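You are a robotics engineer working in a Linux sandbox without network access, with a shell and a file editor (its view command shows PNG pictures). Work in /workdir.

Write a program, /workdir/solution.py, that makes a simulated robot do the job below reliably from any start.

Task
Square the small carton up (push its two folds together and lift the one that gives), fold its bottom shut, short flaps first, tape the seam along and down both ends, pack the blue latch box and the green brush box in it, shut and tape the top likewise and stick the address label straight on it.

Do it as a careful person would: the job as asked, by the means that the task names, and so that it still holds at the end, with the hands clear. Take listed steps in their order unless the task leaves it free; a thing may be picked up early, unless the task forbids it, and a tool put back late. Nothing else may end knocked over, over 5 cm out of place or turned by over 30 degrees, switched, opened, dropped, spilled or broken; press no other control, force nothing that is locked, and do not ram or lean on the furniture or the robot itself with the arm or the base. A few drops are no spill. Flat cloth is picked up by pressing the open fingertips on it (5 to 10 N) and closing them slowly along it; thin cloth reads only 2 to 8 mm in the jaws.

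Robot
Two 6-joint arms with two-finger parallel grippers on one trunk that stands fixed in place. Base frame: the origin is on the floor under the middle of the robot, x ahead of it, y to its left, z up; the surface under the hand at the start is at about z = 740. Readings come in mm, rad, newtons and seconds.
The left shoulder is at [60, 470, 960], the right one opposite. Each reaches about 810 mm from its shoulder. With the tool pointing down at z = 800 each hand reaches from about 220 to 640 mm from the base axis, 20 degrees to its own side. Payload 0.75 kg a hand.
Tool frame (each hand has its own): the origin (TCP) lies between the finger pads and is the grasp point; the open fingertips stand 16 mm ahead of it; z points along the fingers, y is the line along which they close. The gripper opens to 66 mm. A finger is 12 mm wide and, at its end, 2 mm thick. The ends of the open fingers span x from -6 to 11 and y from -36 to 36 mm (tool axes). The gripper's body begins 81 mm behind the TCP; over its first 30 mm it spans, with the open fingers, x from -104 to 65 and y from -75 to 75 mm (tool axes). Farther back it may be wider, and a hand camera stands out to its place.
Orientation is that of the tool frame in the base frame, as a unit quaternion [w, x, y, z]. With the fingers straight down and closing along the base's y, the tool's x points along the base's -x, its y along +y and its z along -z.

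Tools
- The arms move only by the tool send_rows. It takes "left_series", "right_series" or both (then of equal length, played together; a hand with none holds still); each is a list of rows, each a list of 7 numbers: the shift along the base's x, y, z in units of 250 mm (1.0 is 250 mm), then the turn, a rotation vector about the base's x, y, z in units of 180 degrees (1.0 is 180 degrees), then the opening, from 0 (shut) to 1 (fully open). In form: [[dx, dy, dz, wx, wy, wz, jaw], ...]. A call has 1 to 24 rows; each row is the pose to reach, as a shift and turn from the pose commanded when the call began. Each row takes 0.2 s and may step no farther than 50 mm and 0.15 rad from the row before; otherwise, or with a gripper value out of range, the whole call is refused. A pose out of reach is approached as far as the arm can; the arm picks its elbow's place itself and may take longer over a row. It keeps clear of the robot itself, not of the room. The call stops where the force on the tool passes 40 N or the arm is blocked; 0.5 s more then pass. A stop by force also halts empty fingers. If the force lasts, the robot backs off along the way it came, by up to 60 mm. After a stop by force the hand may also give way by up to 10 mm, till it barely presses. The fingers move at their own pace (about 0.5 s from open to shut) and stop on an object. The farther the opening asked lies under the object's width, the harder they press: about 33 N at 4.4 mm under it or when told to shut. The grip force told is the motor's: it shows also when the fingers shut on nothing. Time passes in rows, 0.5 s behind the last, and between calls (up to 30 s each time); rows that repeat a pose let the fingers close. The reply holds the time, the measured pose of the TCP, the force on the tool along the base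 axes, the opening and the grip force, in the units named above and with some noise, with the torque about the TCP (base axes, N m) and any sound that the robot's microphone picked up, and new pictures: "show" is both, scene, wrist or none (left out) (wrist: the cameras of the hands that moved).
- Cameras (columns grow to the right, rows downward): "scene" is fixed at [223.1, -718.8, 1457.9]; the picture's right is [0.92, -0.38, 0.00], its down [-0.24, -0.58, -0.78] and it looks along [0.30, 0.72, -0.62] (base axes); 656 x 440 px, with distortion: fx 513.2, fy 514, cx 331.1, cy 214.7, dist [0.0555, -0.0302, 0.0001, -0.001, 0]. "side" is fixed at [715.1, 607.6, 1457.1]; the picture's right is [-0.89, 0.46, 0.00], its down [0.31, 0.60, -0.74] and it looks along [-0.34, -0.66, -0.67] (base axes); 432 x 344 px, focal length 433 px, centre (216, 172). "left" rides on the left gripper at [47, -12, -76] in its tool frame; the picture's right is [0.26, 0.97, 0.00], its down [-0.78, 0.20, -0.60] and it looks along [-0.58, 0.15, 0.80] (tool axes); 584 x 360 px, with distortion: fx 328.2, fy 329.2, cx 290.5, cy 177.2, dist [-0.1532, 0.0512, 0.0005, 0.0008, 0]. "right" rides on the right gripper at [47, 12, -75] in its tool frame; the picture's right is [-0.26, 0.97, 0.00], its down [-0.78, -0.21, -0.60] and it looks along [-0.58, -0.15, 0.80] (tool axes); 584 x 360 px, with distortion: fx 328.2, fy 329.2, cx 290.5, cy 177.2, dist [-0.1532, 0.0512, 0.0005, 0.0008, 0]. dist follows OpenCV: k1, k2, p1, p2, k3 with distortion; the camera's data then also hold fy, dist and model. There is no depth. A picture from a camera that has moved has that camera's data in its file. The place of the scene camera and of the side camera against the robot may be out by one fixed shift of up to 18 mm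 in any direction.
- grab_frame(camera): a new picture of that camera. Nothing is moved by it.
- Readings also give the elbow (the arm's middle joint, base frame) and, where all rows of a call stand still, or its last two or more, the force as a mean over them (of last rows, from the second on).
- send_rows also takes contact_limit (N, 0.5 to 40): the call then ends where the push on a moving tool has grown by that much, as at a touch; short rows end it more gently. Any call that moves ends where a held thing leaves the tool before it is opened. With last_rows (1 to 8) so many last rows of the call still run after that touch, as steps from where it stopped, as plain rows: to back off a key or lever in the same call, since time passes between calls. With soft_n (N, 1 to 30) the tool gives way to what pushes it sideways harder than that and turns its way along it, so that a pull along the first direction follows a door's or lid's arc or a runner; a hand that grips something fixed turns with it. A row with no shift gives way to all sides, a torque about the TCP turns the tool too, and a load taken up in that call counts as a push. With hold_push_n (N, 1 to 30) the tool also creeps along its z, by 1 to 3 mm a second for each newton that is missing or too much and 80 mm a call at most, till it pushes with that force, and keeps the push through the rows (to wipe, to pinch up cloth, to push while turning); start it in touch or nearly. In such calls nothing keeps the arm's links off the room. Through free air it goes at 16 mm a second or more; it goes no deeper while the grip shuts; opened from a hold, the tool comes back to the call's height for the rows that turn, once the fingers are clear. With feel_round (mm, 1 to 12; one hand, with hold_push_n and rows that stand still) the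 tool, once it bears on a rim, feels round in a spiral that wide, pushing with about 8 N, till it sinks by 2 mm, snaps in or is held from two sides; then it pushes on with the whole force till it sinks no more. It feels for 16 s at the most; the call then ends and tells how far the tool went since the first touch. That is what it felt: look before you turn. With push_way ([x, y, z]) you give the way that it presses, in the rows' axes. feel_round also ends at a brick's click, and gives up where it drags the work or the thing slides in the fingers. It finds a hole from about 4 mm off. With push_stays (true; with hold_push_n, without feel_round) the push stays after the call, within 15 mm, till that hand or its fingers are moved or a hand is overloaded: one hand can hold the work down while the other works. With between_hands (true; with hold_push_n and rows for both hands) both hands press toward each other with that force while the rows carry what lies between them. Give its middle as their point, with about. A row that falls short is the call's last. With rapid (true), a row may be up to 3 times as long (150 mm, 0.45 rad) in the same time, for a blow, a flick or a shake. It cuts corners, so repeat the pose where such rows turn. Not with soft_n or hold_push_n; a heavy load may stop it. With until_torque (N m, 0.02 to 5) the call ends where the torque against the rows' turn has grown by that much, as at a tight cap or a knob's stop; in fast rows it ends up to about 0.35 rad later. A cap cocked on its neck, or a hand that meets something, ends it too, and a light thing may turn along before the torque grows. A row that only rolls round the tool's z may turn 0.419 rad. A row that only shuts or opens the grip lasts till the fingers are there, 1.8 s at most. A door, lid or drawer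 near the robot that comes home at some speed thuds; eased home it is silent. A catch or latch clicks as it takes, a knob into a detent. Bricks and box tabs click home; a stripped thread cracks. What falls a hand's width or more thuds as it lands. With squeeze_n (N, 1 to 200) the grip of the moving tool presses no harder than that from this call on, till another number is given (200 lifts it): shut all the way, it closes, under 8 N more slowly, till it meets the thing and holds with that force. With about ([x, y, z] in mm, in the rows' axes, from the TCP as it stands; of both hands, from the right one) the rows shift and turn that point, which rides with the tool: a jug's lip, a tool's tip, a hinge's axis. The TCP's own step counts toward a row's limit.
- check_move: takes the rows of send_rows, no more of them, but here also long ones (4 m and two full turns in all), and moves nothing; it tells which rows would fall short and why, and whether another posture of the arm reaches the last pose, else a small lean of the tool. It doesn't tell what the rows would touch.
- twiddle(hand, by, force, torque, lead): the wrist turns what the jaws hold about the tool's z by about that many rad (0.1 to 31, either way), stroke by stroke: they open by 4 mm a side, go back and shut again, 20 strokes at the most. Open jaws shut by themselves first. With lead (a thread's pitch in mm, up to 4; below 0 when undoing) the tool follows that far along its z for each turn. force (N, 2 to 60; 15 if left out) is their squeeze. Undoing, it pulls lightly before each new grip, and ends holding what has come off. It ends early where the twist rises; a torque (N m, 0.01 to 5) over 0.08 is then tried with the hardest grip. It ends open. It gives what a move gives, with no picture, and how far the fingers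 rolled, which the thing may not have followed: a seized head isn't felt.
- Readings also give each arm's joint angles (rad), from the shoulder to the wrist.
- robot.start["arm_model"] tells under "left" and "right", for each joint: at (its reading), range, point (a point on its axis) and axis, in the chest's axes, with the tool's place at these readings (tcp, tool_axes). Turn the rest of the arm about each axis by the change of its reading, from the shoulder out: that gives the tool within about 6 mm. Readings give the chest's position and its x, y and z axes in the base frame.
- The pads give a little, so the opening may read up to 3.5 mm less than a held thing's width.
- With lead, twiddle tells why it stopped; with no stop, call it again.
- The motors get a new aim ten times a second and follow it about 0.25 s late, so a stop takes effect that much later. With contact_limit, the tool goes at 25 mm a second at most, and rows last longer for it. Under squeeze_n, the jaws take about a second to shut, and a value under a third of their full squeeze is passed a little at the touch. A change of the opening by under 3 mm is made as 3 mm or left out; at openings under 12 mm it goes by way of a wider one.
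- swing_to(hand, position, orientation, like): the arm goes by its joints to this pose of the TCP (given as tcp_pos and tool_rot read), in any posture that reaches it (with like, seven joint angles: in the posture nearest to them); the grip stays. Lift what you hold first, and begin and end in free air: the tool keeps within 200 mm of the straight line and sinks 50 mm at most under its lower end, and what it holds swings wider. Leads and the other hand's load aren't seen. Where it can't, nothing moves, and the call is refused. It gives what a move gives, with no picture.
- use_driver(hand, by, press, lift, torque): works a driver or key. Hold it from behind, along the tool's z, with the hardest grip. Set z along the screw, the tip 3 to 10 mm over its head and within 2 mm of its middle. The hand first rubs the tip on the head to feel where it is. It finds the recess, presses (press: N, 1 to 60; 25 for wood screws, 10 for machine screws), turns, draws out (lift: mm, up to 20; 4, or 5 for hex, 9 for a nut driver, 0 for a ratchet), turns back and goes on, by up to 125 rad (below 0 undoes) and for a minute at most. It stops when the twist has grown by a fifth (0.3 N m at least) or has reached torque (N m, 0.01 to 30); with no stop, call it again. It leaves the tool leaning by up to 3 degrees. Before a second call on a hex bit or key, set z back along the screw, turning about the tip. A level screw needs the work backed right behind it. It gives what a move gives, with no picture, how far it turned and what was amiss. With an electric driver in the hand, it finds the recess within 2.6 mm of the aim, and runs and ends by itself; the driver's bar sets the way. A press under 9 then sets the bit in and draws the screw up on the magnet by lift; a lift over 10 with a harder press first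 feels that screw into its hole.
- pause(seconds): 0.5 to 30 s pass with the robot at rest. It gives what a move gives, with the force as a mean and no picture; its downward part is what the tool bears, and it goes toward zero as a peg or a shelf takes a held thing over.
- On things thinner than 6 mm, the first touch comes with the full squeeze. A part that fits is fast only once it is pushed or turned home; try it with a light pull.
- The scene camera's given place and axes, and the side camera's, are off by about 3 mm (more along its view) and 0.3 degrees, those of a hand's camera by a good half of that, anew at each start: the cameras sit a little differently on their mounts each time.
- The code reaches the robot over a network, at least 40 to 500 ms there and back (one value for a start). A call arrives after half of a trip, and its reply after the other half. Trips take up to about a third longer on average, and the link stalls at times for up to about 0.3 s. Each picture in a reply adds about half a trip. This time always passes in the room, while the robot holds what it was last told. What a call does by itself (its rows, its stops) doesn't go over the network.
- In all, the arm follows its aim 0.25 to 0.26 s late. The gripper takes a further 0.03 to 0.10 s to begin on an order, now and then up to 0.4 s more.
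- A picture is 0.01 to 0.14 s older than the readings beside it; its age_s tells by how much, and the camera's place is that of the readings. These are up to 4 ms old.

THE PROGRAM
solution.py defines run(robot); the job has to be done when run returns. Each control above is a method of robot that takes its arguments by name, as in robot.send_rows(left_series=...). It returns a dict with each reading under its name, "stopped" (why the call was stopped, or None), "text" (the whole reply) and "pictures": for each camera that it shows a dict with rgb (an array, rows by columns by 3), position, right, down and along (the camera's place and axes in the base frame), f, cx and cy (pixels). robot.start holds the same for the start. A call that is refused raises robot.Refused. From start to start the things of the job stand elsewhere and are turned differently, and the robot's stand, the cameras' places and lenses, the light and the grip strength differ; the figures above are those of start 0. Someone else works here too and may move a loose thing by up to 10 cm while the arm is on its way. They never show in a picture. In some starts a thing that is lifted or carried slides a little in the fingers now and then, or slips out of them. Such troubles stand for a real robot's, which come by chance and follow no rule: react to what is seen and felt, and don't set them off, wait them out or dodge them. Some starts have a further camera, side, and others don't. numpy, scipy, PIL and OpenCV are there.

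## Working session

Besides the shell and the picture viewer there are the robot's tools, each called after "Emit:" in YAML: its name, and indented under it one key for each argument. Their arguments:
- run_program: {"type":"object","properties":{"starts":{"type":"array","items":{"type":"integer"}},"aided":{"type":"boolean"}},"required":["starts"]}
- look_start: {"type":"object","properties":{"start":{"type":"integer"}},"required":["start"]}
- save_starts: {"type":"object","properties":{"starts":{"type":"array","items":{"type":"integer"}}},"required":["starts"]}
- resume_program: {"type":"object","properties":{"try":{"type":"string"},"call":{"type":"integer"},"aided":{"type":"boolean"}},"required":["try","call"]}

Start 0 reads:
time_s: 0.0
left_tcp_pos: [394.4, 273.6, 1073.0]
left_tool_rot: [-0.004, 0.0, 1.0, 0.003]
left_contact_force: [-0.6, -0.3, 0.0]
left_wrist_torque: [0.01, 0.01, 0.0]
left_finger_gap: 65.9
left_gripper_force: 0.1
left_joint angles: [0.531, 0.105, 0.0, 1.398, 0.0, 1.649, 0.529]
left_elbow: [138.0, 424.0, 1251.8]
right_tcp_pos: [287.1, -38.3, 1037.0]
right_tool_rot: [-0.003, -0.001, 1.0, -0.007]
right_contact_force: [0.3, 0.0, 0.0]
right_wrist_torque: [0.02, 0.01, 0.0]
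right_finger_gap: 65.9
right_gripper_force: 0.0
right_joint angles: [1.086, 0.489, 0.0, 0.948, 0.0, 1.719, 1.084]
right_elbow: [149.9, -298.9, 1197.1]
chest position: [-0.0, -0.2, 959.9]
chest axes: [[1.0, 0.0004, 0.0], [-0.0004, 1.0, 0.0], [0.0, 0.0, 1.0]]
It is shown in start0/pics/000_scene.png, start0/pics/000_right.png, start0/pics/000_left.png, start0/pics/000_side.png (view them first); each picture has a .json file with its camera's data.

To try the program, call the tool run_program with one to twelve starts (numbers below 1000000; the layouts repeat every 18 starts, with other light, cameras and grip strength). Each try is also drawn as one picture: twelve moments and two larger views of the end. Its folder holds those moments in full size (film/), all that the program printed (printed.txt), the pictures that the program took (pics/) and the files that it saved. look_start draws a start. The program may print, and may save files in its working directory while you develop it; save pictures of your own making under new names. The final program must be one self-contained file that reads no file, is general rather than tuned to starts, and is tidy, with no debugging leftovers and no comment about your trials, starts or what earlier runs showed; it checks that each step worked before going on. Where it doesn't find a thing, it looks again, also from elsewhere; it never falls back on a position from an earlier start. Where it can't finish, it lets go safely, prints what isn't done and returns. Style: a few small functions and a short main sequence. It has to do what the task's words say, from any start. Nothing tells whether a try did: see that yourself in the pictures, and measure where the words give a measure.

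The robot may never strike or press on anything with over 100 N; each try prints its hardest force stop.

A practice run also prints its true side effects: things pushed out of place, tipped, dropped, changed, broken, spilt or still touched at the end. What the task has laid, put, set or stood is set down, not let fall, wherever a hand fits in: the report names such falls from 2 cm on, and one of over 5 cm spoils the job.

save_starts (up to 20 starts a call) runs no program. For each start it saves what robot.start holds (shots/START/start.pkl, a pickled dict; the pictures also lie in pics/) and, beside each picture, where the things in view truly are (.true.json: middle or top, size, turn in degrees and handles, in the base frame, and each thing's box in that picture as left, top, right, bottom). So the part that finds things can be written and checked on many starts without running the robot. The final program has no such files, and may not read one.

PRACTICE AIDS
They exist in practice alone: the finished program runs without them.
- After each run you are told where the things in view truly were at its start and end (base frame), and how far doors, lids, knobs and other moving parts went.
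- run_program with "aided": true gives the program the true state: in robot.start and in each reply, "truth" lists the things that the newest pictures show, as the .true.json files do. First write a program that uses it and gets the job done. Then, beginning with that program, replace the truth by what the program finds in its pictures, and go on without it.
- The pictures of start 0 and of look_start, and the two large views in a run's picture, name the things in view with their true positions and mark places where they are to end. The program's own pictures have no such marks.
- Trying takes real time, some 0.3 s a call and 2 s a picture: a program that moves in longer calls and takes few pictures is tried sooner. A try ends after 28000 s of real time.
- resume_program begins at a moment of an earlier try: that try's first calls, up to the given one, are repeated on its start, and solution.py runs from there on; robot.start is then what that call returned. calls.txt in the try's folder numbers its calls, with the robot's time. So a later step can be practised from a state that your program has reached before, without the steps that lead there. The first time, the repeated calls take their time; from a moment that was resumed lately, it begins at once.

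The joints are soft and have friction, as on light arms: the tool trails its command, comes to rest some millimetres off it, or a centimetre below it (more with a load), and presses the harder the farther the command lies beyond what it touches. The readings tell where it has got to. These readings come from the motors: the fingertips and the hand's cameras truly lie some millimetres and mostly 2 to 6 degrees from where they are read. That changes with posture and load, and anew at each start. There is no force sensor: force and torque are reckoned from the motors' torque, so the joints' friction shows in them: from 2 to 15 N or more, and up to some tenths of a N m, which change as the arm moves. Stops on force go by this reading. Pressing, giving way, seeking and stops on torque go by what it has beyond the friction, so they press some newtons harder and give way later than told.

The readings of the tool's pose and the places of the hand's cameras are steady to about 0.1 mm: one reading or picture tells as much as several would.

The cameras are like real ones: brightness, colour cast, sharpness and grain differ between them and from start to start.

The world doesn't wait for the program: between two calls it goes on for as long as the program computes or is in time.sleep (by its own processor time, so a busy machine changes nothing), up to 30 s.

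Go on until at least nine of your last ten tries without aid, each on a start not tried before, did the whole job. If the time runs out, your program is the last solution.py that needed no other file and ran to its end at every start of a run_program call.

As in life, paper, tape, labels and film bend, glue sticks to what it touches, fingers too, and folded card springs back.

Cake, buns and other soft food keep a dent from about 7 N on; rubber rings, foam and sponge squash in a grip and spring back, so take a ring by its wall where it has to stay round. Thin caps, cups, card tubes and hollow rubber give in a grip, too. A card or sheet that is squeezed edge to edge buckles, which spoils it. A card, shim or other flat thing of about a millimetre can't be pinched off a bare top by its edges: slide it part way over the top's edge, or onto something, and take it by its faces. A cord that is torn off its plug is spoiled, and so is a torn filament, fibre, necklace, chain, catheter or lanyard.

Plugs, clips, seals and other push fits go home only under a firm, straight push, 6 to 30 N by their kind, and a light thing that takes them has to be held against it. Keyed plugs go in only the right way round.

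```bash
cd /workdir; ls -laR . | head -50; cat start0/pics/*.json; nproc; free -g; python3 -c "import cv2, scipy, numpy, sys; print(cv2.__version__, scipy.__version__, numpy.__version__, sys.version)"
```

```text
.:
total 16
drwxr-xr-x  4 agent agent 4096 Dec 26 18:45 .
drwxr-xr-x 22 root  root  4096 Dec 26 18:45 ..
drwxr-xr-x  2 agent agent 4096 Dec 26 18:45 pics
drwxr-xr-x  3 agent agent 4096 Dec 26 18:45 start0

./pics:
total 8
drwxr-xr-x 2 agent agent 4096 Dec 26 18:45 .
drwxr-xr-x 4 agent agent 4096 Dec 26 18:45 ..

./start0:
total 12
drwxr-xr-x 3 agent agent 4096 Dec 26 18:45 .
drwxr-xr-x 4 agent agent 4096 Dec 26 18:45 ..
drwxr-xr-x 2 agent agent 4096 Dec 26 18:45 pics

./start0/pics:
total 1244
drwxr-xr-x 2 agent agent   4096 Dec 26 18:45 .
drwxr-xr-x 3 agent agent   4096 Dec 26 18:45 ..
-rw-r--r-- 1 agent agent    269 Jan  1  1970 000_left.json
-rw-r--r-- 1 agent agent 254509 Jan  1  1970 000_left.png
-rw-r--r-- 1 agent agent    276 Jan  1  1970 000_right.json
-rw-r--r-- 1 agent agent 278507 Jan  1  1970 000_right.png
-rw-r--r-- 1 agent agent    274 Jan  1  1970 000_scene.json
-rw-r--r-- 1 agent agent 439038 Jan  1  1970 000_scene.png
-rw-r--r-- 1 agent agent    195 Jan  1  1970 000_side.json
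-rw-r--r-- 1 agent agent 269796 Jan  1  1970 000_side.png
{"position": [347.4, 261.3, 1148.5], "right": [-0.2564, 0.9666, 0.0065], "down": [0.78, 0.203, 0.5919], "along": [0.5707, 0.1568, -0.806], "f": 328.2, "cx": 290.5, "cy": 177.2, "fy": 329.2, "dist": [-0.1532, 0.0512, 0.0005, 0.0008, 0], "model": "radial", "age_s": 0.03}{"position": [241.8, -23.8, 1112.1], "right": [0.2538, 0.9671, -0.0158], "down": [0.7799, -0.1949, 0.5948], "along": [0.5722, -0.1633, -0.8037], "f": 328.2, "cx": 290.5, "cy": 177.2, "fy": 329.2, "dist": [-0.1532, 0.0512, 0.0005, 0.0008, 0], "model": "radial", "age_s": 0.013}{"position": [223.1, -718.8, 1457.9], "right": [0.9242, -0.3819, 0.0], "down": [-0.2387, -0.5777, -0.7806], "along": [0.2981, 0.7214, -0.625], "f": 513.2, "cx": 331.1, "cy": 214.7, "fy": 514.0, "dist": [0.0555, -0.0302, 0.0001, -0.001, 0], "model": "radial", "age_s": 0.078}{"position": [715.1, 607.6, 1457.1], "right": [-0.8879, 0.4599, 0.0], "down": [0.3095, 0.5975, -0.7397], "along": [-0.3402, -0.6568, -0.673], "f": 432.6, "cx": 216.0, "cy": 172.0, "age_s": 0.039}2
               total        used        free      shared  buff/cache   available
Mem:               3           0           3           0           0           3
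Swap:              0           0           0
4.12.0 1.16.1 2.3.5 3.13.15 (main, Aug  5 2026, 12:25:43) [GCC 15.3.0]
```

View /workdir/start0/pics/000_scene.png

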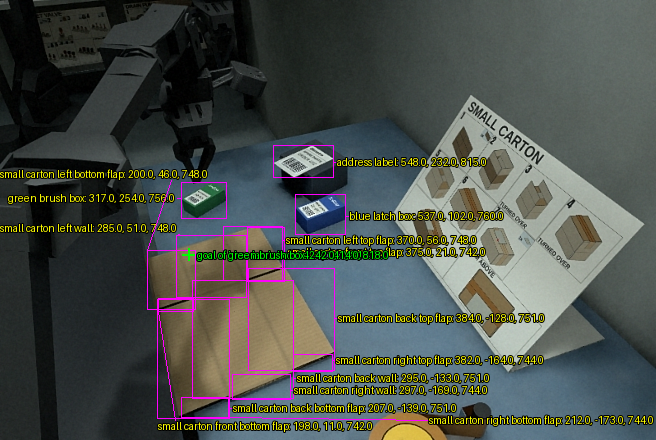

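View /workdir/start0/pics/000_right.png

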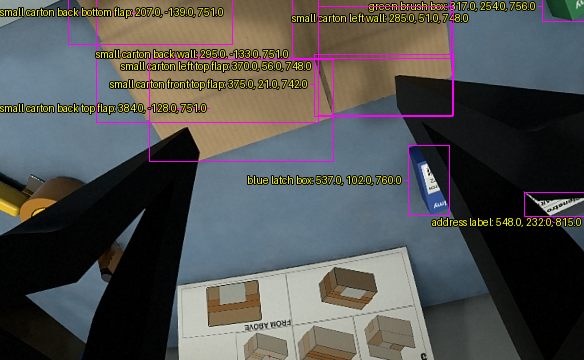

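View /workdir/start0/pics/000_left.png

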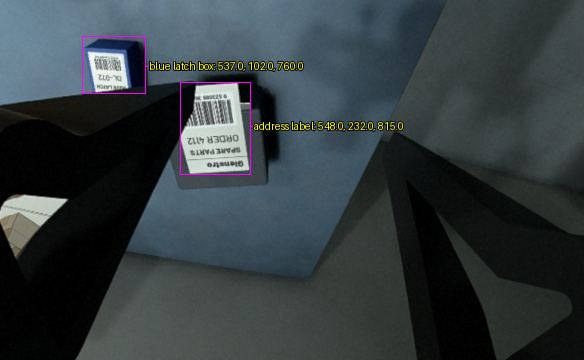

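View /workdir/start0/pics/000_side.png

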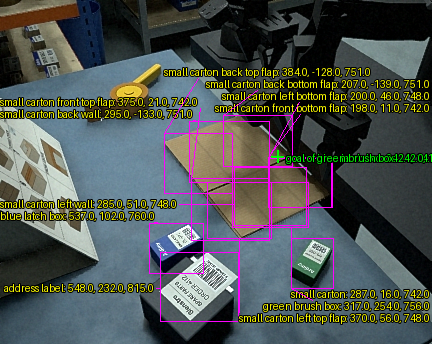

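Emit:
save_starts:
  starts: [0,1,2,3,4,5,6,7,8,9,10,11,12,13,14,15,16,17]

```text
shots/0: start.pkl, pics/000_scene.true.json, pics/000_right.true.json, pics/000_left.true.json, pics/000_side.true.json
shots/1: start.pkl, pics/000_scene.true.json, pics/000_right.true.json, pics/000_left.true.json, pics/000_side.true.json
shots/2: start.pkl, pics/000_scene.true.json, pics/000_right.true.json, pics/000_left.true.json, pics/000_side.true.json
shots/3: start.pkl, pics/000_scene.true.json, pics/000_right.true.json, pics/000_left.true.json, pics/000_side.true.json
shots/4: start.pkl, pics/000_scene.true.json, pics/000_right.true.json, pics/000_left.true.json, pics/000_side.true.json
shots/5: start.pkl, pics/000_scene.true.json, pics/000_right.true.json, pics/000_left.true.json, pics/000_side.true.json
shots/6: start.pkl, pics/000_scene.true.json, pics/000_right.true.json, pics/000_left.true.json, pics/000_side.true.json
shots/7: start.pkl, pics/000_scene.true.json, pics/000_right.true.json, pics/000_left.true.json, pics/000_side.true.json
shots/8: start.pkl, pics/000_scene.true.json, pics/000_right.true.json, pics/000_left.true.json, pics/000_side.true.json
shots/9: start.pkl, pics/000_scene.true.json, pics/000_right.true.json, pics/000_left.true.json, pics/000_side.true.json
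shots/10: start.pkl, pics/000_scene.true.json, pics/000_right.true.json, pics/000_left.true.json, pics/000_side.true.json
shots/11: start.pkl, pics/000_scene.true.json, pics/000_right.true.json, pics/000_left.true.json, pics/000_side.true.json
shots/12: start.pkl, pics/000_scene.true.json, pics/000_right.true.json, pics/000_left.true.json, pics/000_side.true.json
shots/13: start.pkl, pics/000_scene.true.json, pics/000_right.true.json, pics/000_left.true.json, pics/000_side.true.json
shots/14: start.pkl, pics/000_scene.true.json, pics/000_right.true.json, pics/000_left.true.json, pics/000_side.true.json
shots/15: start.pkl, pics/000_scene.true.json, pics/000_right.true.json, pics/000_left.true.json, pics/000_side.true.json
shots/16: start.pkl, pics/000_scene.true.json, pics/000_right.true.json, pics/000_left.true.json, pics/000_side.true.json
shots/17: start.pkl, pics/000_scene.true.json, pics/000_right.true.json, pics/000_left.true.json, pics/000_side.true.json
```

```bash
cd /workdir; ls shots/0 shots/0/pics; for f in shots/0/pics/*.true.json; do echo $f; cat $f; echo; done; python3 -c "
import pickle
d=pickle.load(open('shots/0/start.pkl','rb'))
for k,v in d.items():
    if k=='pictures':
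        for c,p in v.items(): print(c,{kk:(vv if kk!='rgb' else vv.shape) for kk,vv in p.items()})
    else: print(k,repr(v))
"
```

```text
shots/0:
pics
start.pkl

shots/0/pics:
000_left.json
000_left.png
000_left.true.json
000_right.json
000_right.png
000_right.true.json
000_scene.json
000_scene.png
000_scene.true.json
000_side.json
000_side.png
000_side.true.json
shots/0/pics/000_left.true.json
{"time_s": 0.0, "things": [{"name": "small carton", "centre": [287.0, 16.0, 742.0], "size": [220.0, 101.0, 4.0], "yaw": -87.0, "tilt": 0, "foot_top_z": [740.0, 743.0]}, {"name": "blue latch box", "centre": [537.0, 102.0, 760.0], "size": [50.0, 95.0, 40.0], "yaw": -81.0, "tilt": 0, "foot_top_z": [740.0, 780.0], "box": [82, 36, 145, 93]}, {"name": "small carton inside", "top": [242.0, 14.0, 818.0], "size": [208.0, 138.0], "yaw": -87.0}, {"name": "green brush box", "centre": [317.0, 254.0, 756.0], "size": [45.0, 85.0, 32.0], "yaw": -62.0, "tilt": 0, "foot_top_z": [740.0, 772.0]}, {"name": "address label", "centre": [548.0, 232.0, 815.0], "size": [76.0, 114.0, 0.0], "yaw": -72.0, "tilt": 0, "foot_top_z": [814.0, 816.0], "box": [180, 82, 250, 174]}, {"name": "small carton left wall", "centre": [285.0, 51.0, 748.0], "moves": "turns", "axis": [-1.0, -0.06, 0.0], "pivot": [289.0, -24.0, 749.0], "now": 2.0, "shut_open": [90.0, 0.0]}, {"name": "small carton back wall", "centre": [295.0, -133.0, 751.0], "moves": "turns", "axis": [-1.0, -0.06, 0.0], "pivot": [302.0, -243.0, 749.0], "now": 178.0, "shut_open": [90.0, 0.0]}, {"name": "small carton front bottom flap", "centre": [198.0, 11.0, 742.0], "handles": [[166.0, 45.0, 742.0]], "moves": "turns", "axis": [-0.06, 1.0, 0.0], "pivot": [236.0, 13.0, 742.0], "now": 0.0, "shut_open": [90.0, 0.0]}, {"name": "small carton left bottom flap", "centre":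 [200.0, 46.0, 748.0], "handles": [[172.0, 21.0, 749.0]], "moves": "turns", "axis": [0.06, -1.0, 0.03], "pivot": [238.0, 49.0, 748.0], "now": 0.0, "shut_open": [90.0, 0.0]}, {"name": "small carton back bottom flap", "centre": [207.0, -139.0, 751.0], "handles": [[179.0, -176.0, 751.0]], "moves": "turns", "axis": [0.06, -1.0, 0.0], "pivot": [245.0, -136.0, 751.0], "now": 0.0, "shut_open": [90.0, 0.0]}, {"name": "small carton front top flap", "centre": [375.0, 21.0, 742.0], "handles": [[405.0, 23.0, 742.0]], "moves": "turns", "axis": [0.06, -1.0, 0.0], "pivot": [337.0, 19.0, 742.0], "now": 0.0, "shut_open": [90.0, 0.0]}, {"name": "small carton left top flap", "centre": [370.0, 56.0, 748.0], "handles": [[399.0, 58.0, 748.0]], "moves": "turns", "axis": [-0.06, 1.0, -0.03], "pivot": [331.0, 54.0, 748.0], "now": 0.0, "shut_open": [90.0, 0.0]}, {"name": "small carton back top flap", "centre": [384.0, -128.0, 751.0], "handles": [[414.0, -127.0, 751.0]], "moves": "turns", "axis": [-0.06, 1.0, 0.0], "pivot": [346.0, -131.0, 751.0], "now": 0.0, "shut_open": [90.0, 0.0]}, {"name": "small carton right wall", "centre": [297.0, -169.0, 744.0], "moves": "turns", "axis": [-1.0, -0.06, 0.0], "pivot": [293.0, -94.0, 743.0], "now": 2.0, "shut_open": [90.0, 0.0]}, {"name": "small carton right bottom flap", "centre": [212.0, -173.0, 744.0], "handles": [[181.0, -151.0, 744.0]], "moves": "turns", "axis": [-0.06, 1.0, -0.03], "pivot": [251.0, -171.0, 744.0], "now": -0.0, "shut_open": [90.0, 0.0]}, {"name": "small carton right top flap", "centre": [382.0, -164.0, 744.0], "handles": [[412.0, -162.0, 744.0]], "moves": "turns", "axis": [0.06, -1.0, 0.03], "pivot": [344.0, -166.0, 744.0], "now": -0.0, "shut_open": [90.0, 0.0]}]}
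shots/0/pics/000_right.true.json
{"time_s": 0.0, "things": [{"name": "small carton", "centre": [287.0, 16.0, 742.0], "size": [220.0, 101.0, 4.0], "yaw": -87.0, "tilt": 0, "foot_top_z": [740.0, 743.0]}, {"name": "blue latch box", "centre": [537.0, 102.0, 760.0], "size": [50.0, 95.0, 40.0], "yaw": -81.0, "tilt": 0, "foot_top_z": [740.0, 780.0], "box": [408, 145, 449, 215]}, {"name": "small carton inside", "top": [242.0, 14.0, 818.0], "size": [208.0, 138.0], "yaw": -87.0}, {"name": "green brush box", "centre": [317.0, 254.0, 756.0], "size": [45.0, 85.0, 32.0], "yaw": -62.0, "tilt": 0, "foot_top_z": [740.0, 772.0], "box": [542, -8, 589, 21]}, {"name": "address label", "centre": [548.0, 232.0, 815.0], "size": [76.0, 114.0, 0.0], "yaw": -72.0, "tilt": 0, "foot_top_z": [814.0, 816.0], "box": [524, 192, 586, 216]}, {"name": "small carton left wall", "centre": [285.0, 51.0, 748.0], "moves": "turns", "axis": [-1.0, -0.06, 0.0], "pivot": [289.0, -24.0, 749.0], "now": 2.0, "shut_open": [90.0, 0.0], "box": [292, -19, 450, 58]}, {"name": "small carton back wall", "centre": [295.0, -133.0, 751.0], "moves": "turns", "axis": [-1.0, -0.06, 0.0], "pivot": [302.0, -243.0, 749.0], "now": 178.0, "shut_open": [90.0, 0.0], "box": [96, -19, 318, 122]}, {"name": "small carton front bottom flap", "centre": [198.0, 11.0, 742.0], "handles": [[166.0, 45.0, 742.0]], "moves": "turns", "axis": [-0.06, 1.0, 0.0], "pivot": [236.0, 13.0, 742.0], "now": 0.0, "shut_open": [90.0, 0.0]}, {"name": "small carton left bottom flap", "centre": [200.0, 46.0, 748.0], "handles": [[172.0, 21.0, 749.0]], "moves": "turns", "axis": [0.06, -1.0, 0.03], "pivot": [238.0, 49.0, 748.0], "now": 0.0, "shut_open": [90.0, 0.0]}, {"name": "small carton back bottom flap", "centre": [207.0, -139.0, 751.0], "handles": [[179.0, -176.0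, 751.0]], "moves": "turns", "axis": [0.06, -1.0, 0.0], "pivot": [245.0, -136.0, 751.0], "now": 0.0, "shut_open": [90.0, 0.0], "box": [68, -18, 232, 44]}, {"name": "small carton front top flap", "centre": [375.0, 21.0, 742.0], "handles": [[405.0, 23.0, 742.0]], "moves": "turns", "axis": [0.06, -1.0, 0.0], "pivot": [337.0, 19.0, 742.0], "now": 0.0, "shut_open": [90.0, 0.0], "box": [314, 54, 452, 116]}, {"name": "small carton left top flap", "centre": [370.0, 56.0, 748.0], "handles": [[399.0, 58.0, 748.0]], "moves": "turns", "axis": [-0.06, 1.0, -0.03], "pivot": [331.0, 54.0, 748.0], "now": 0.0, "shut_open": [90.0, 0.0], "box": [318, 6, 453, 115]}, {"name": "small carton back top flap", "centre": [384.0, -128.0, 751.0], "handles": [[414.0, -127.0, 751.0]], "moves": "turns", "axis": [-0.06, 1.0, 0.0], "pivot": [346.0, -131.0, 751.0], "now": 0.0, "shut_open": [90.0, 0.0], "box": [149, 59, 333, 161]}, {"name": "small carton right wall", "centre": [297.0, -169.0, 744.0], "moves": "turns", "axis": [-1.0, -0.06, 0.0], "pivot": [293.0, -94.0, 743.0], "now": 2.0, "shut_open": [90.0, 0.0]}, {"name": "small carton right bottom flap", "centre": [212.0, -173.0, 744.0], "handles": [[181.0, -151.0, 744.0]], "moves": "turns", "axis": [-0.06, 1.0, -0.03], "pivot": [251.0, -171.0, 744.0], "now": -0.0, "shut_open": [90.0, 0.0]}, {"name": "small carton right top flap", "centre": [382.0, -164.0, 744.0], "handles": [[412.0, -162.0, 744.0]], "moves": "turns", "axis": [0.06, -1.0, 0.03], "pivot": [344.0, -166.0, 744.0], "now": -0.0, "shut_open": [90.0, 0.0]}]}
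shots/0/pics/000_scene.true.json
{"time_s": 0.0, "things": [{"name": "small carton", "centre": [287.0, 16.0, 742.0], "size": [220.0, 101.0, 4.0], "yaw": -87.0, "tilt": 0, "foot_top_z": [740.0, 743.0]}, {"name": "blue latch box", "centre": [537.0, 102.0, 760.0], "size": [50.0, 95.0, 40.0], "yaw": -81.0, "tilt": 0, "foot_top_z": [740.0, 780.0], "box": [295, 194, 345, 234]}, {"name": "small carton inside", "top": [242.0, 14.0, 818.0], "size": [208.0, 138.0], "yaw": -87.0}, {"name": "green brush box", "centre": [317.0, 254.0, 756.0], "size": [45.0, 85.0, 32.0], "yaw": -62.0, "tilt": 0, "foot_top_z": [740.0, 772.0], "box": [181, 182, 226, 218]}, {"name": "address label", "centre": [548.0, 232.0, 815.0], "size": [76.0, 114.0, 0.0], "yaw": -72.0, "tilt": 0, "foot_top_z": [814.0, 816.0], "box": [273, 145, 333, 177]}, {"name": "small carton left wall", "centre": [285.0, 51.0, 748.0], "moves": "turns", "axis": [-1.0, -0.06, 0.0], "pivot": [289.0, -24.0, 749.0], "now": 2.0, "shut_open": [90.0, 0.0], "box": [176, 235, 246, 297]}, {"name": "small carton back wall", "centre": [295.0, -133.0, 751.0], "moves": "turns", "axis": [-1.0, -0.06, 0.0], "pivot": [302.0, -243.0, 749.0], "now": 178.0, "shut_open": [90.0, 0.0], "box": [192, 280, 293, 398]}, {"name": "small carton front bottom flap", "centre": [198.0, 11.0, 742.0], "handles": [[166.0, 45.0, 742.0]], "moves": "turns", "axis": [-0.06, 1.0, 0.0], "pivot": [236.0, 13.0, 742.0], "now": 0.0, "shut_open": [90.0, 0.0], "box": [158, 298, 193, 311]}, {"name": "small carton left bottom flap", "centre": [200.0, 46.0, 748.0], "handles": [[172.0, 21.0, 749.0]], "moves": "turns", "axis": [0.06, -1.0, 0.03], "pivot": [238.0, 49.0, 748.0], "now": 0.0, "shut_open": [90.0, 0.0], "box": [147, 250, 195, 309]}, {"name": "small carton back bottom flap",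 "centre": [207.0, -139.0, 751.0], "handles": [[179.0, -176.0, 751.0]], "moves": "turns", "axis": [0.06, -1.0, 0.0], "pivot": [245.0, -136.0, 751.0], "now": 0.0, "shut_open": [90.0, 0.0], "box": [157, 299, 229, 418]}, {"name": "small carton front top flap", "centre": [375.0, 21.0, 742.0], "handles": [[405.0, 23.0, 742.0]], "moves": "turns", "axis": [0.06, -1.0, 0.0], "pivot": [337.0, 19.0, 742.0], "now": 0.0, "shut_open": [90.0, 0.0], "box": [247, 227, 284, 281]}, {"name": "small carton left top flap", "centre": [370.0, 56.0, 748.0], "handles": [[399.0, 58.0, 748.0]], "moves": "turns", "axis": [-0.06, 1.0, -0.03], "pivot": [331.0, 54.0, 748.0], "now": 0.0, "shut_open": [90.0, 0.0], "box": [223, 226, 282, 280]}, {"name": "small carton back top flap", "centre": [384.0, -128.0, 751.0], "handles": [[414.0, -127.0, 751.0]], "moves": "turns", "axis": [-0.06, 1.0, 0.0], "pivot": [346.0, -131.0, 751.0], "now": 0.0, "shut_open": [90.0, 0.0], "box": [248, 268, 334, 370]}, {"name": "small carton right wall", "centre": [297.0, -169.0, 744.0], "moves": "turns", "axis": [-1.0, -0.06, 0.0], "pivot": [293.0, -94.0, 743.0], "now": 2.0, "shut_open": [90.0, 0.0], "box": [232, 374, 290, 399]}, {"name": "small carton right bottom flap", "centre": [212.0, -173.0, 744.0], "handles": [[181.0, -151.0, 744.0]], "moves": "turns", "axis": [-0.06, 1.0, -0.03], "pivot": [251.0, -171.0, 744.0], "now": -0.0, "shut_open": [90.0, 0.0], "box": [181, 397, 228, 417]}, {"name": "small carton right top flap", "centre": [382.0, -164.0, 744.0], "handles": [[412.0, -162.0, 744.0]], "moves": "turns", "axis": [0.06, -1.0, 0.03], "pivot": [344.0, -166.0, 744.0], "now": -0.0, "shut_open": [90.0, 0.0], "box": [293, 354, 332, 371]}]}
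shots/0/pics/000_side.true.json
{"time_s": 0.0, "things": [{"name": "small carton", "centre": [287.0, 16.0, 742.0], "size": [220.0, 101.0, 4.0], "yaw": -87.0, "tilt": 0, "foot_top_z": [740.0, 743.0], "box": [232, 182, 308, 227]}, {"name": "blue latch box", "centre": [537.0, 102.0, 760.0], "size": [50.0, 95.0, 40.0], "yaw": -81.0, "tilt": 0, "foot_top_z": [740.0, 780.0], "box": [149, 223, 203, 273]}, {"name": "small carton inside", "top": [242.0, 14.0, 818.0], "size": [208.0, 138.0], "yaw": -87.0}, {"name": "green brush box", "centre": [317.0, 254.0, 756.0], "size": [45.0, 85.0, 32.0], "yaw": -62.0, "tilt": 0, "foot_top_z": [740.0, 772.0], "box": [291, 238, 333, 288]}, {"name": "address label", "centre": [548.0, 232.0, 815.0], "size": [76.0, 114.0, 0.0], "yaw": -72.0, "tilt": 0, "foot_top_z": [814.0, 816.0], "box": [160, 252, 238, 321]}, {"name": "small carton left wall", "centre": [285.0, 51.0, 748.0], "moves": "turns", "axis": [-1.0, -0.06, 0.0], "pivot": [289.0, -24.0, 749.0], "now": 2.0, "shut_open": [90.0, 0.0], "box": [234, 167, 306, 225]}, {"name": "small carton back wall", "centre": [295.0, -133.0, 751.0], "moves": "turns", "axis": [-1.0, -0.06, 0.0], "pivot": [302.0, -243.0, 749.0], "now": 178.0, "shut_open": [90.0, 0.0], "box": [189, 121, 269, 182]}, {"name": "small carton front bottom flap", "centre": [198.0, 11.0, 742.0], "handles": [[166.0, 45.0, 742.0]], "moves": "turns", "axis": [-0.06, 1.0, 0.0], "pivot": [236.0, 13.0, 742.0], "now": 0.0, "shut_open": [90.0, 0.0], "box": [268, 157, 332, 207]}, {"name": "small carton left bottom flap", "centre": [200.0, 46.0, 748.0], "handles": [[172.0, 21.0, 749.0]], "moves": "turns", "axis": [0.06, -1.0, 0.03], "pivot": [238.0, 49.0, 748.0], "now": 0.0, "shut_open": [90.0, 0.0], "box": [268, 158, 331, 207]}, {"name": "small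 carton back bottom flap", "centre": [207.0, -139.0, 751.0], "handles": [[179.0, -176.0, 751.0]], "moves": "turns", "axis": [0.06, -1.0, 0.0], "pivot": [245.0, -136.0, 751.0], "now": 0.0, "shut_open": [90.0, 0.0], "box": [223, 115, 292, 166]}, {"name": "small carton front top flap", "centre": [375.0, 21.0, 742.0], "handles": [[405.0, 23.0, 742.0]], "moves": "turns", "axis": [0.06, -1.0, 0.0], "pivot": [337.0, 19.0, 742.0], "now": 0.0, "shut_open": [90.0, 0.0], "box": [191, 178, 269, 240]}, {"name": "small carton left top flap", "centre": [370.0, 56.0, 748.0], "handles": [[399.0, 58.0, 748.0]], "moves": "turns", "axis": [-0.06, 1.0, -0.03], "pivot": [331.0, 54.0, 748.0], "now": 0.0, "shut_open": [90.0, 0.0], "box": [207, 182, 271, 238]}, {"name": "small carton back top flap", "centre": [384.0, -128.0, 751.0], "handles": [[414.0, -127.0, 751.0]], "moves": "turns", "axis": [-0.06, 1.0, 0.0], "pivot": [346.0, -131.0, 751.0], "now": 0.0, "shut_open": [90.0, 0.0], "box": [164, 133, 232, 193]}, {"name": "small carton right wall", "centre": [297.0, -169.0, 744.0], "moves": "turns", "axis": [-1.0, -0.06, 0.0], "pivot": [293.0, -94.0, 743.0], "now": 2.0, "shut_open": [90.0, 0.0]}, {"name": "small carton right bottom flap", "centre": [212.0, -173.0, 744.0], "handles": [[181.0, -151.0, 744.0]], "moves": "turns", "axis": [-0.06, 1.0, -0.03], "pivot": [251.0, -171.0, 744.0], "now": -0.0, "shut_open": [90.0, 0.0]}, {"name": "small carton right top flap", "centre": [382.0, -164.0, 744.0], "handles": [[412.0, -162.0, 744.0]], "moves": "turns", "axis": [0.06, -1.0, 0.03], "pivot": [344.0, -166.0, 744.0], "now": -0.0, "shut_open": [90.0, 0.0]}]}
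stopped None
text 'time_s: 0.0\nleft_tcp_pos: [394.4, 273.6, 1073.0]\nleft_tool_rot: [-0.004, 0.0, 1.0, 0.003]\nleft_contact_force: [-0.6, -0.3, 0.0]\nleft_wrist_torque: [0.01, 0.01, 0.0]\nleft_finger_gap: 65.9\nleft_gripper_force: 0.1\nleft_joint angles: [0.531, 0.105, 0.0, 1.398, 0.0, 1.649, 0.529]\nleft_elbow: [138.0, 424.0, 1251.8]\nright_tcp_pos: [287.1, -38.3, 1037.0]\nright_tool_rot: [-0.003, -0.001, 1.0, -0.007]\nright_contact_force: [0.3, 0.0, 0.0]\nright_wrist_torque: [0.02, 0.01, 0.0]\nright_finger_gap: 65.9\nright_gripper_force: 0.0\nright_joint angles: [1.086, 0.489, 0.0, 0.948, 0.0, 1.719, 1.084]\nright_elbow: [149.9, -298.9, 1197.1]\nchest position: [-0.0, -0.2, 959.9]\nchest axes: [[1.0, 0.0004, 0.0], [-0.0004, 1.0, 0.0], [0.0, 0.0, 1.0]]'
time_s 0.0
left_tcp_pos [394.4, 273.6, 1073.0]
left_tool_rot [-0.004, 0.0, 1.0, 0.003]
left_contact_force [-0.6, -0.3, 0.0]
left_wrist_torque [0.01, 0.01, 0.0]
left_finger_gap 65.9
left_gripper_force 0.1
left_joint angles [0.531, 0.105, 0.0, 1.398, 0.0, 1.649, 0.529]
left_elbow [138.0, 424.0, 1251.8]
right_tcp_pos [287.1, -38.3, 1037.0]
right_tool_rot [-0.003, -0.001, 1.0, -0.007]
right_contact_force [0.3, 0.0, 0.0]
right_wrist_torque [0.02, 0.01, 0.0]
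right_finger_gap 65.9
right_gripper_force 0.0
right_joint angles [1.086, 0.489, 0.0, 0.948, 0.0, 1.719, 1.084]
right_elbow [149.9, -298.9, 1197.1]
chest position [-0.0, -0.2, 959.9]
chest axes [[1.0, 0.0004, 0.0], [-0.0004, 1.0, 0.0], [0.0, 0.0, 1.0]]
scene {'position': array([ 223.1, -718.8, 1457.9]), 'right': array([ 0.9242, -0.3819,  0.    ]), 'down': array([-0.2387, -0.5777, -0.7806]), 'along': array([ 0.2981,  0.7214, -0.625 ]), 'f': 513.2, 'cx': 331.1, 'cy': 214.7, 'fy': 514.0, 'dist': array([ 0.0555, -0.0302,  0.0001, -0.001 ,  0.    ]), 'model': 'radial', 'age_s': 0.078, 'rgb': (440, 656, 3)}
right {'position': array([ 241.8,  -23.8, 1112.1]), 'right': array([ 0.2538,  0.9671, -0.0158]), 'down': array([ 0.7799, -0.1949,  0.5948]), 'along': array([ 0.5722, -0.1633, -0.8037]), 'f': 328.2, 'cx': 290.5, 'cy': 177.2, 'fy': 329.2, 'dist': array([-0.1532,  0.0512,  0.0005,  0.0008,  0.    ]), 'model': 'radial', 'age_s': 0.013, 'rgb': (360, 584, 3)}
left {'position': array([ 347.4,  261.3, 1148.5]), 'right': array([-0.2564,  0.9666,  0.0065]), 'down': array([0.78  , 0.203 , 0.5919]), 'along': array([ 0.5707,  0.1568, -0.806 ]), 'f': 328.2, 'cx': 290.5, 'cy': 177.2, 'fy': 329.2, 'dist': array([-0.1532,  0.0512,  0.0005,  0.0008,  0.    ]), 'model': 'radial', 'age_s': 0.03, 'rgb': (360, 584, 3)}
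side {'position': array([ 715.1,  607.6, 1457.1]), 'right': array([-0.8879,  0.4599,  0.    ]), 'down': array([ 0.3095,  0.5975, -0.7397]), 'along': array([-0.3402, -0.6568, -0.673 ]), 'f': 432.6, 'cx': 216.0, 'cy': 172.0, 'age_s': 0.039, 'rgb': (344, 432, 3)}
arm_model {'left': {'at': [0.53128, 0.10507, 0.0, 1.39731, -0.00035, 1.64934, 0.52936], 'range': [[-3.05433, 3.05433], [-1.81514, 1.22173], [0.0, 0.0], [0.03491, 3.10669], [-3.05433, 3.05433], [-1.8326, 2.19911], [-3.05433, 3.05433]], 'point': [[60.0, 470.0, -48.0], [60.0, 470.0, 0.0], [60.0, 470.0, 0.0], [138.2, 424.1, 292.1], [310.2, 323.0, 305.8], [396.2, 272.4, 312.7], [395.3, 273.0, 207.9]], 'axis': [[0.0, 0.0, -1.0], [0.5067, 0.8621, 0.0], [0.0, 0.0, 0.0], [0.5067, 0.8621, 0.0], [-0.8601, 0.5055, -0.0685], [0.5067, 0.8621, 0.0004], [0.0084, -0.0054, 1.0]], 'slides': [False, False, False, False, False, False, False], 'tcp': [394.6, 273.5, 112.9], 'tool_axes': [[-1.0, 0.0012, 0.0076], [0.0012, 1.0, 0.0054], [-0.0076, 0.0054, -1.0]]}, 'right': {'at': [1.08629, 0.48904, 0.0, 0.94841, 0.0, 1.71985, 1.08455], 'range': [[-3.05433, 3.05433], [-1.81514, 1.22173], [0.0, 0.0], [0.03491, 3.10669], [-3.05433, 3.05433], [-1.8326, 2.19911], [-3.05433, 3.05433]], 'point': [[60.0, -470.0, -48.1], [60.0, -470.0, 0.0], [60.0, -470.0, 0.0], [150.1, -298.8, 236.9], [242.4, -123.3, 263.4], [288.6, -35.6, 276.7], [287.8, -37.1, 172.0]], 'axis': [[0.0, 0.0, 1.0], [-0.8849, 0.4657, 0.0], [0.0, 0.0, 0.0], [-0.8849, 0.4657, 0.0], [0.4616, 0.8771, 0.1329], [-0.8849, 0.4657, 0.0], [-0.0073, -0.014, -0.9999]], 'slides': [False, False, False, False, False, False, False], 'tcp': [287.2, -38.4, 77.0], 'tool_axes': [[-1.0, -0.001, 0.0066], [-0.0011, 0.9999, -0.014], [-0.0066, -0.014, -0.9999]]}}
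```

```bash
cd /workdir; mkdir -p dev tmp; cat > dev/mont.py <<'E'
import sys, cv2, numpy as np
def mont(files, out, cols=3, scale=1.0, gamma=1.0):
    ims=[cv2.imread(f) if isinstance(f,str) else f for f in files]
    H=max(i.shape[0] for i in ims); W=max(i.shape[1] for i in ims)
    rows=(len(ims)+cols-1)//cols
    M=np.zeros((rows*H,cols*W,3),np.uint8)
    for k,i in enumerate(ims):
        i=(255*(i/255.)**gamma).astype(np.uint8)
        if isinstance(files[k],str):
            cv2.putText(i,'/'.join(files[k].split('/')[-3:]).replace('pics/',''),(3,12),0,0.4,(0,255,255),1)
        M[k//cols*H:k//cols*H+i.shape[0],k%cols*W:k%cols*W+i.shape[1]]=i
    M=cv2.resize(M,None,fx=scale,fy=scale,interpolation=cv2.INTER_CUBIC if scale>1 else cv2.INTER_AREA)
    cv2.imwrite(out,M)
if __name__=='__main__':
    mont(sys.argv[5:],sys.argv[1],int(sys.argv[2]),float(sys.argv[3]),float(sys.argv[4]))
E
python3 dev/mont.py tmp/a.png 1 2.5 0.8 shots/0/pics/000_scene.png
python3 dev/mont.py tmp/b.png 3 1 0.8 shots/{1,2,3,4,5,6,7,8,9}/pics/000_scene.png
python3 dev/mont.py tmp/c.png 3 1 0.8 shots/{10,11,12,13,14,15,16,17}/pics/000_scene.png
```

```text
(no output)
```

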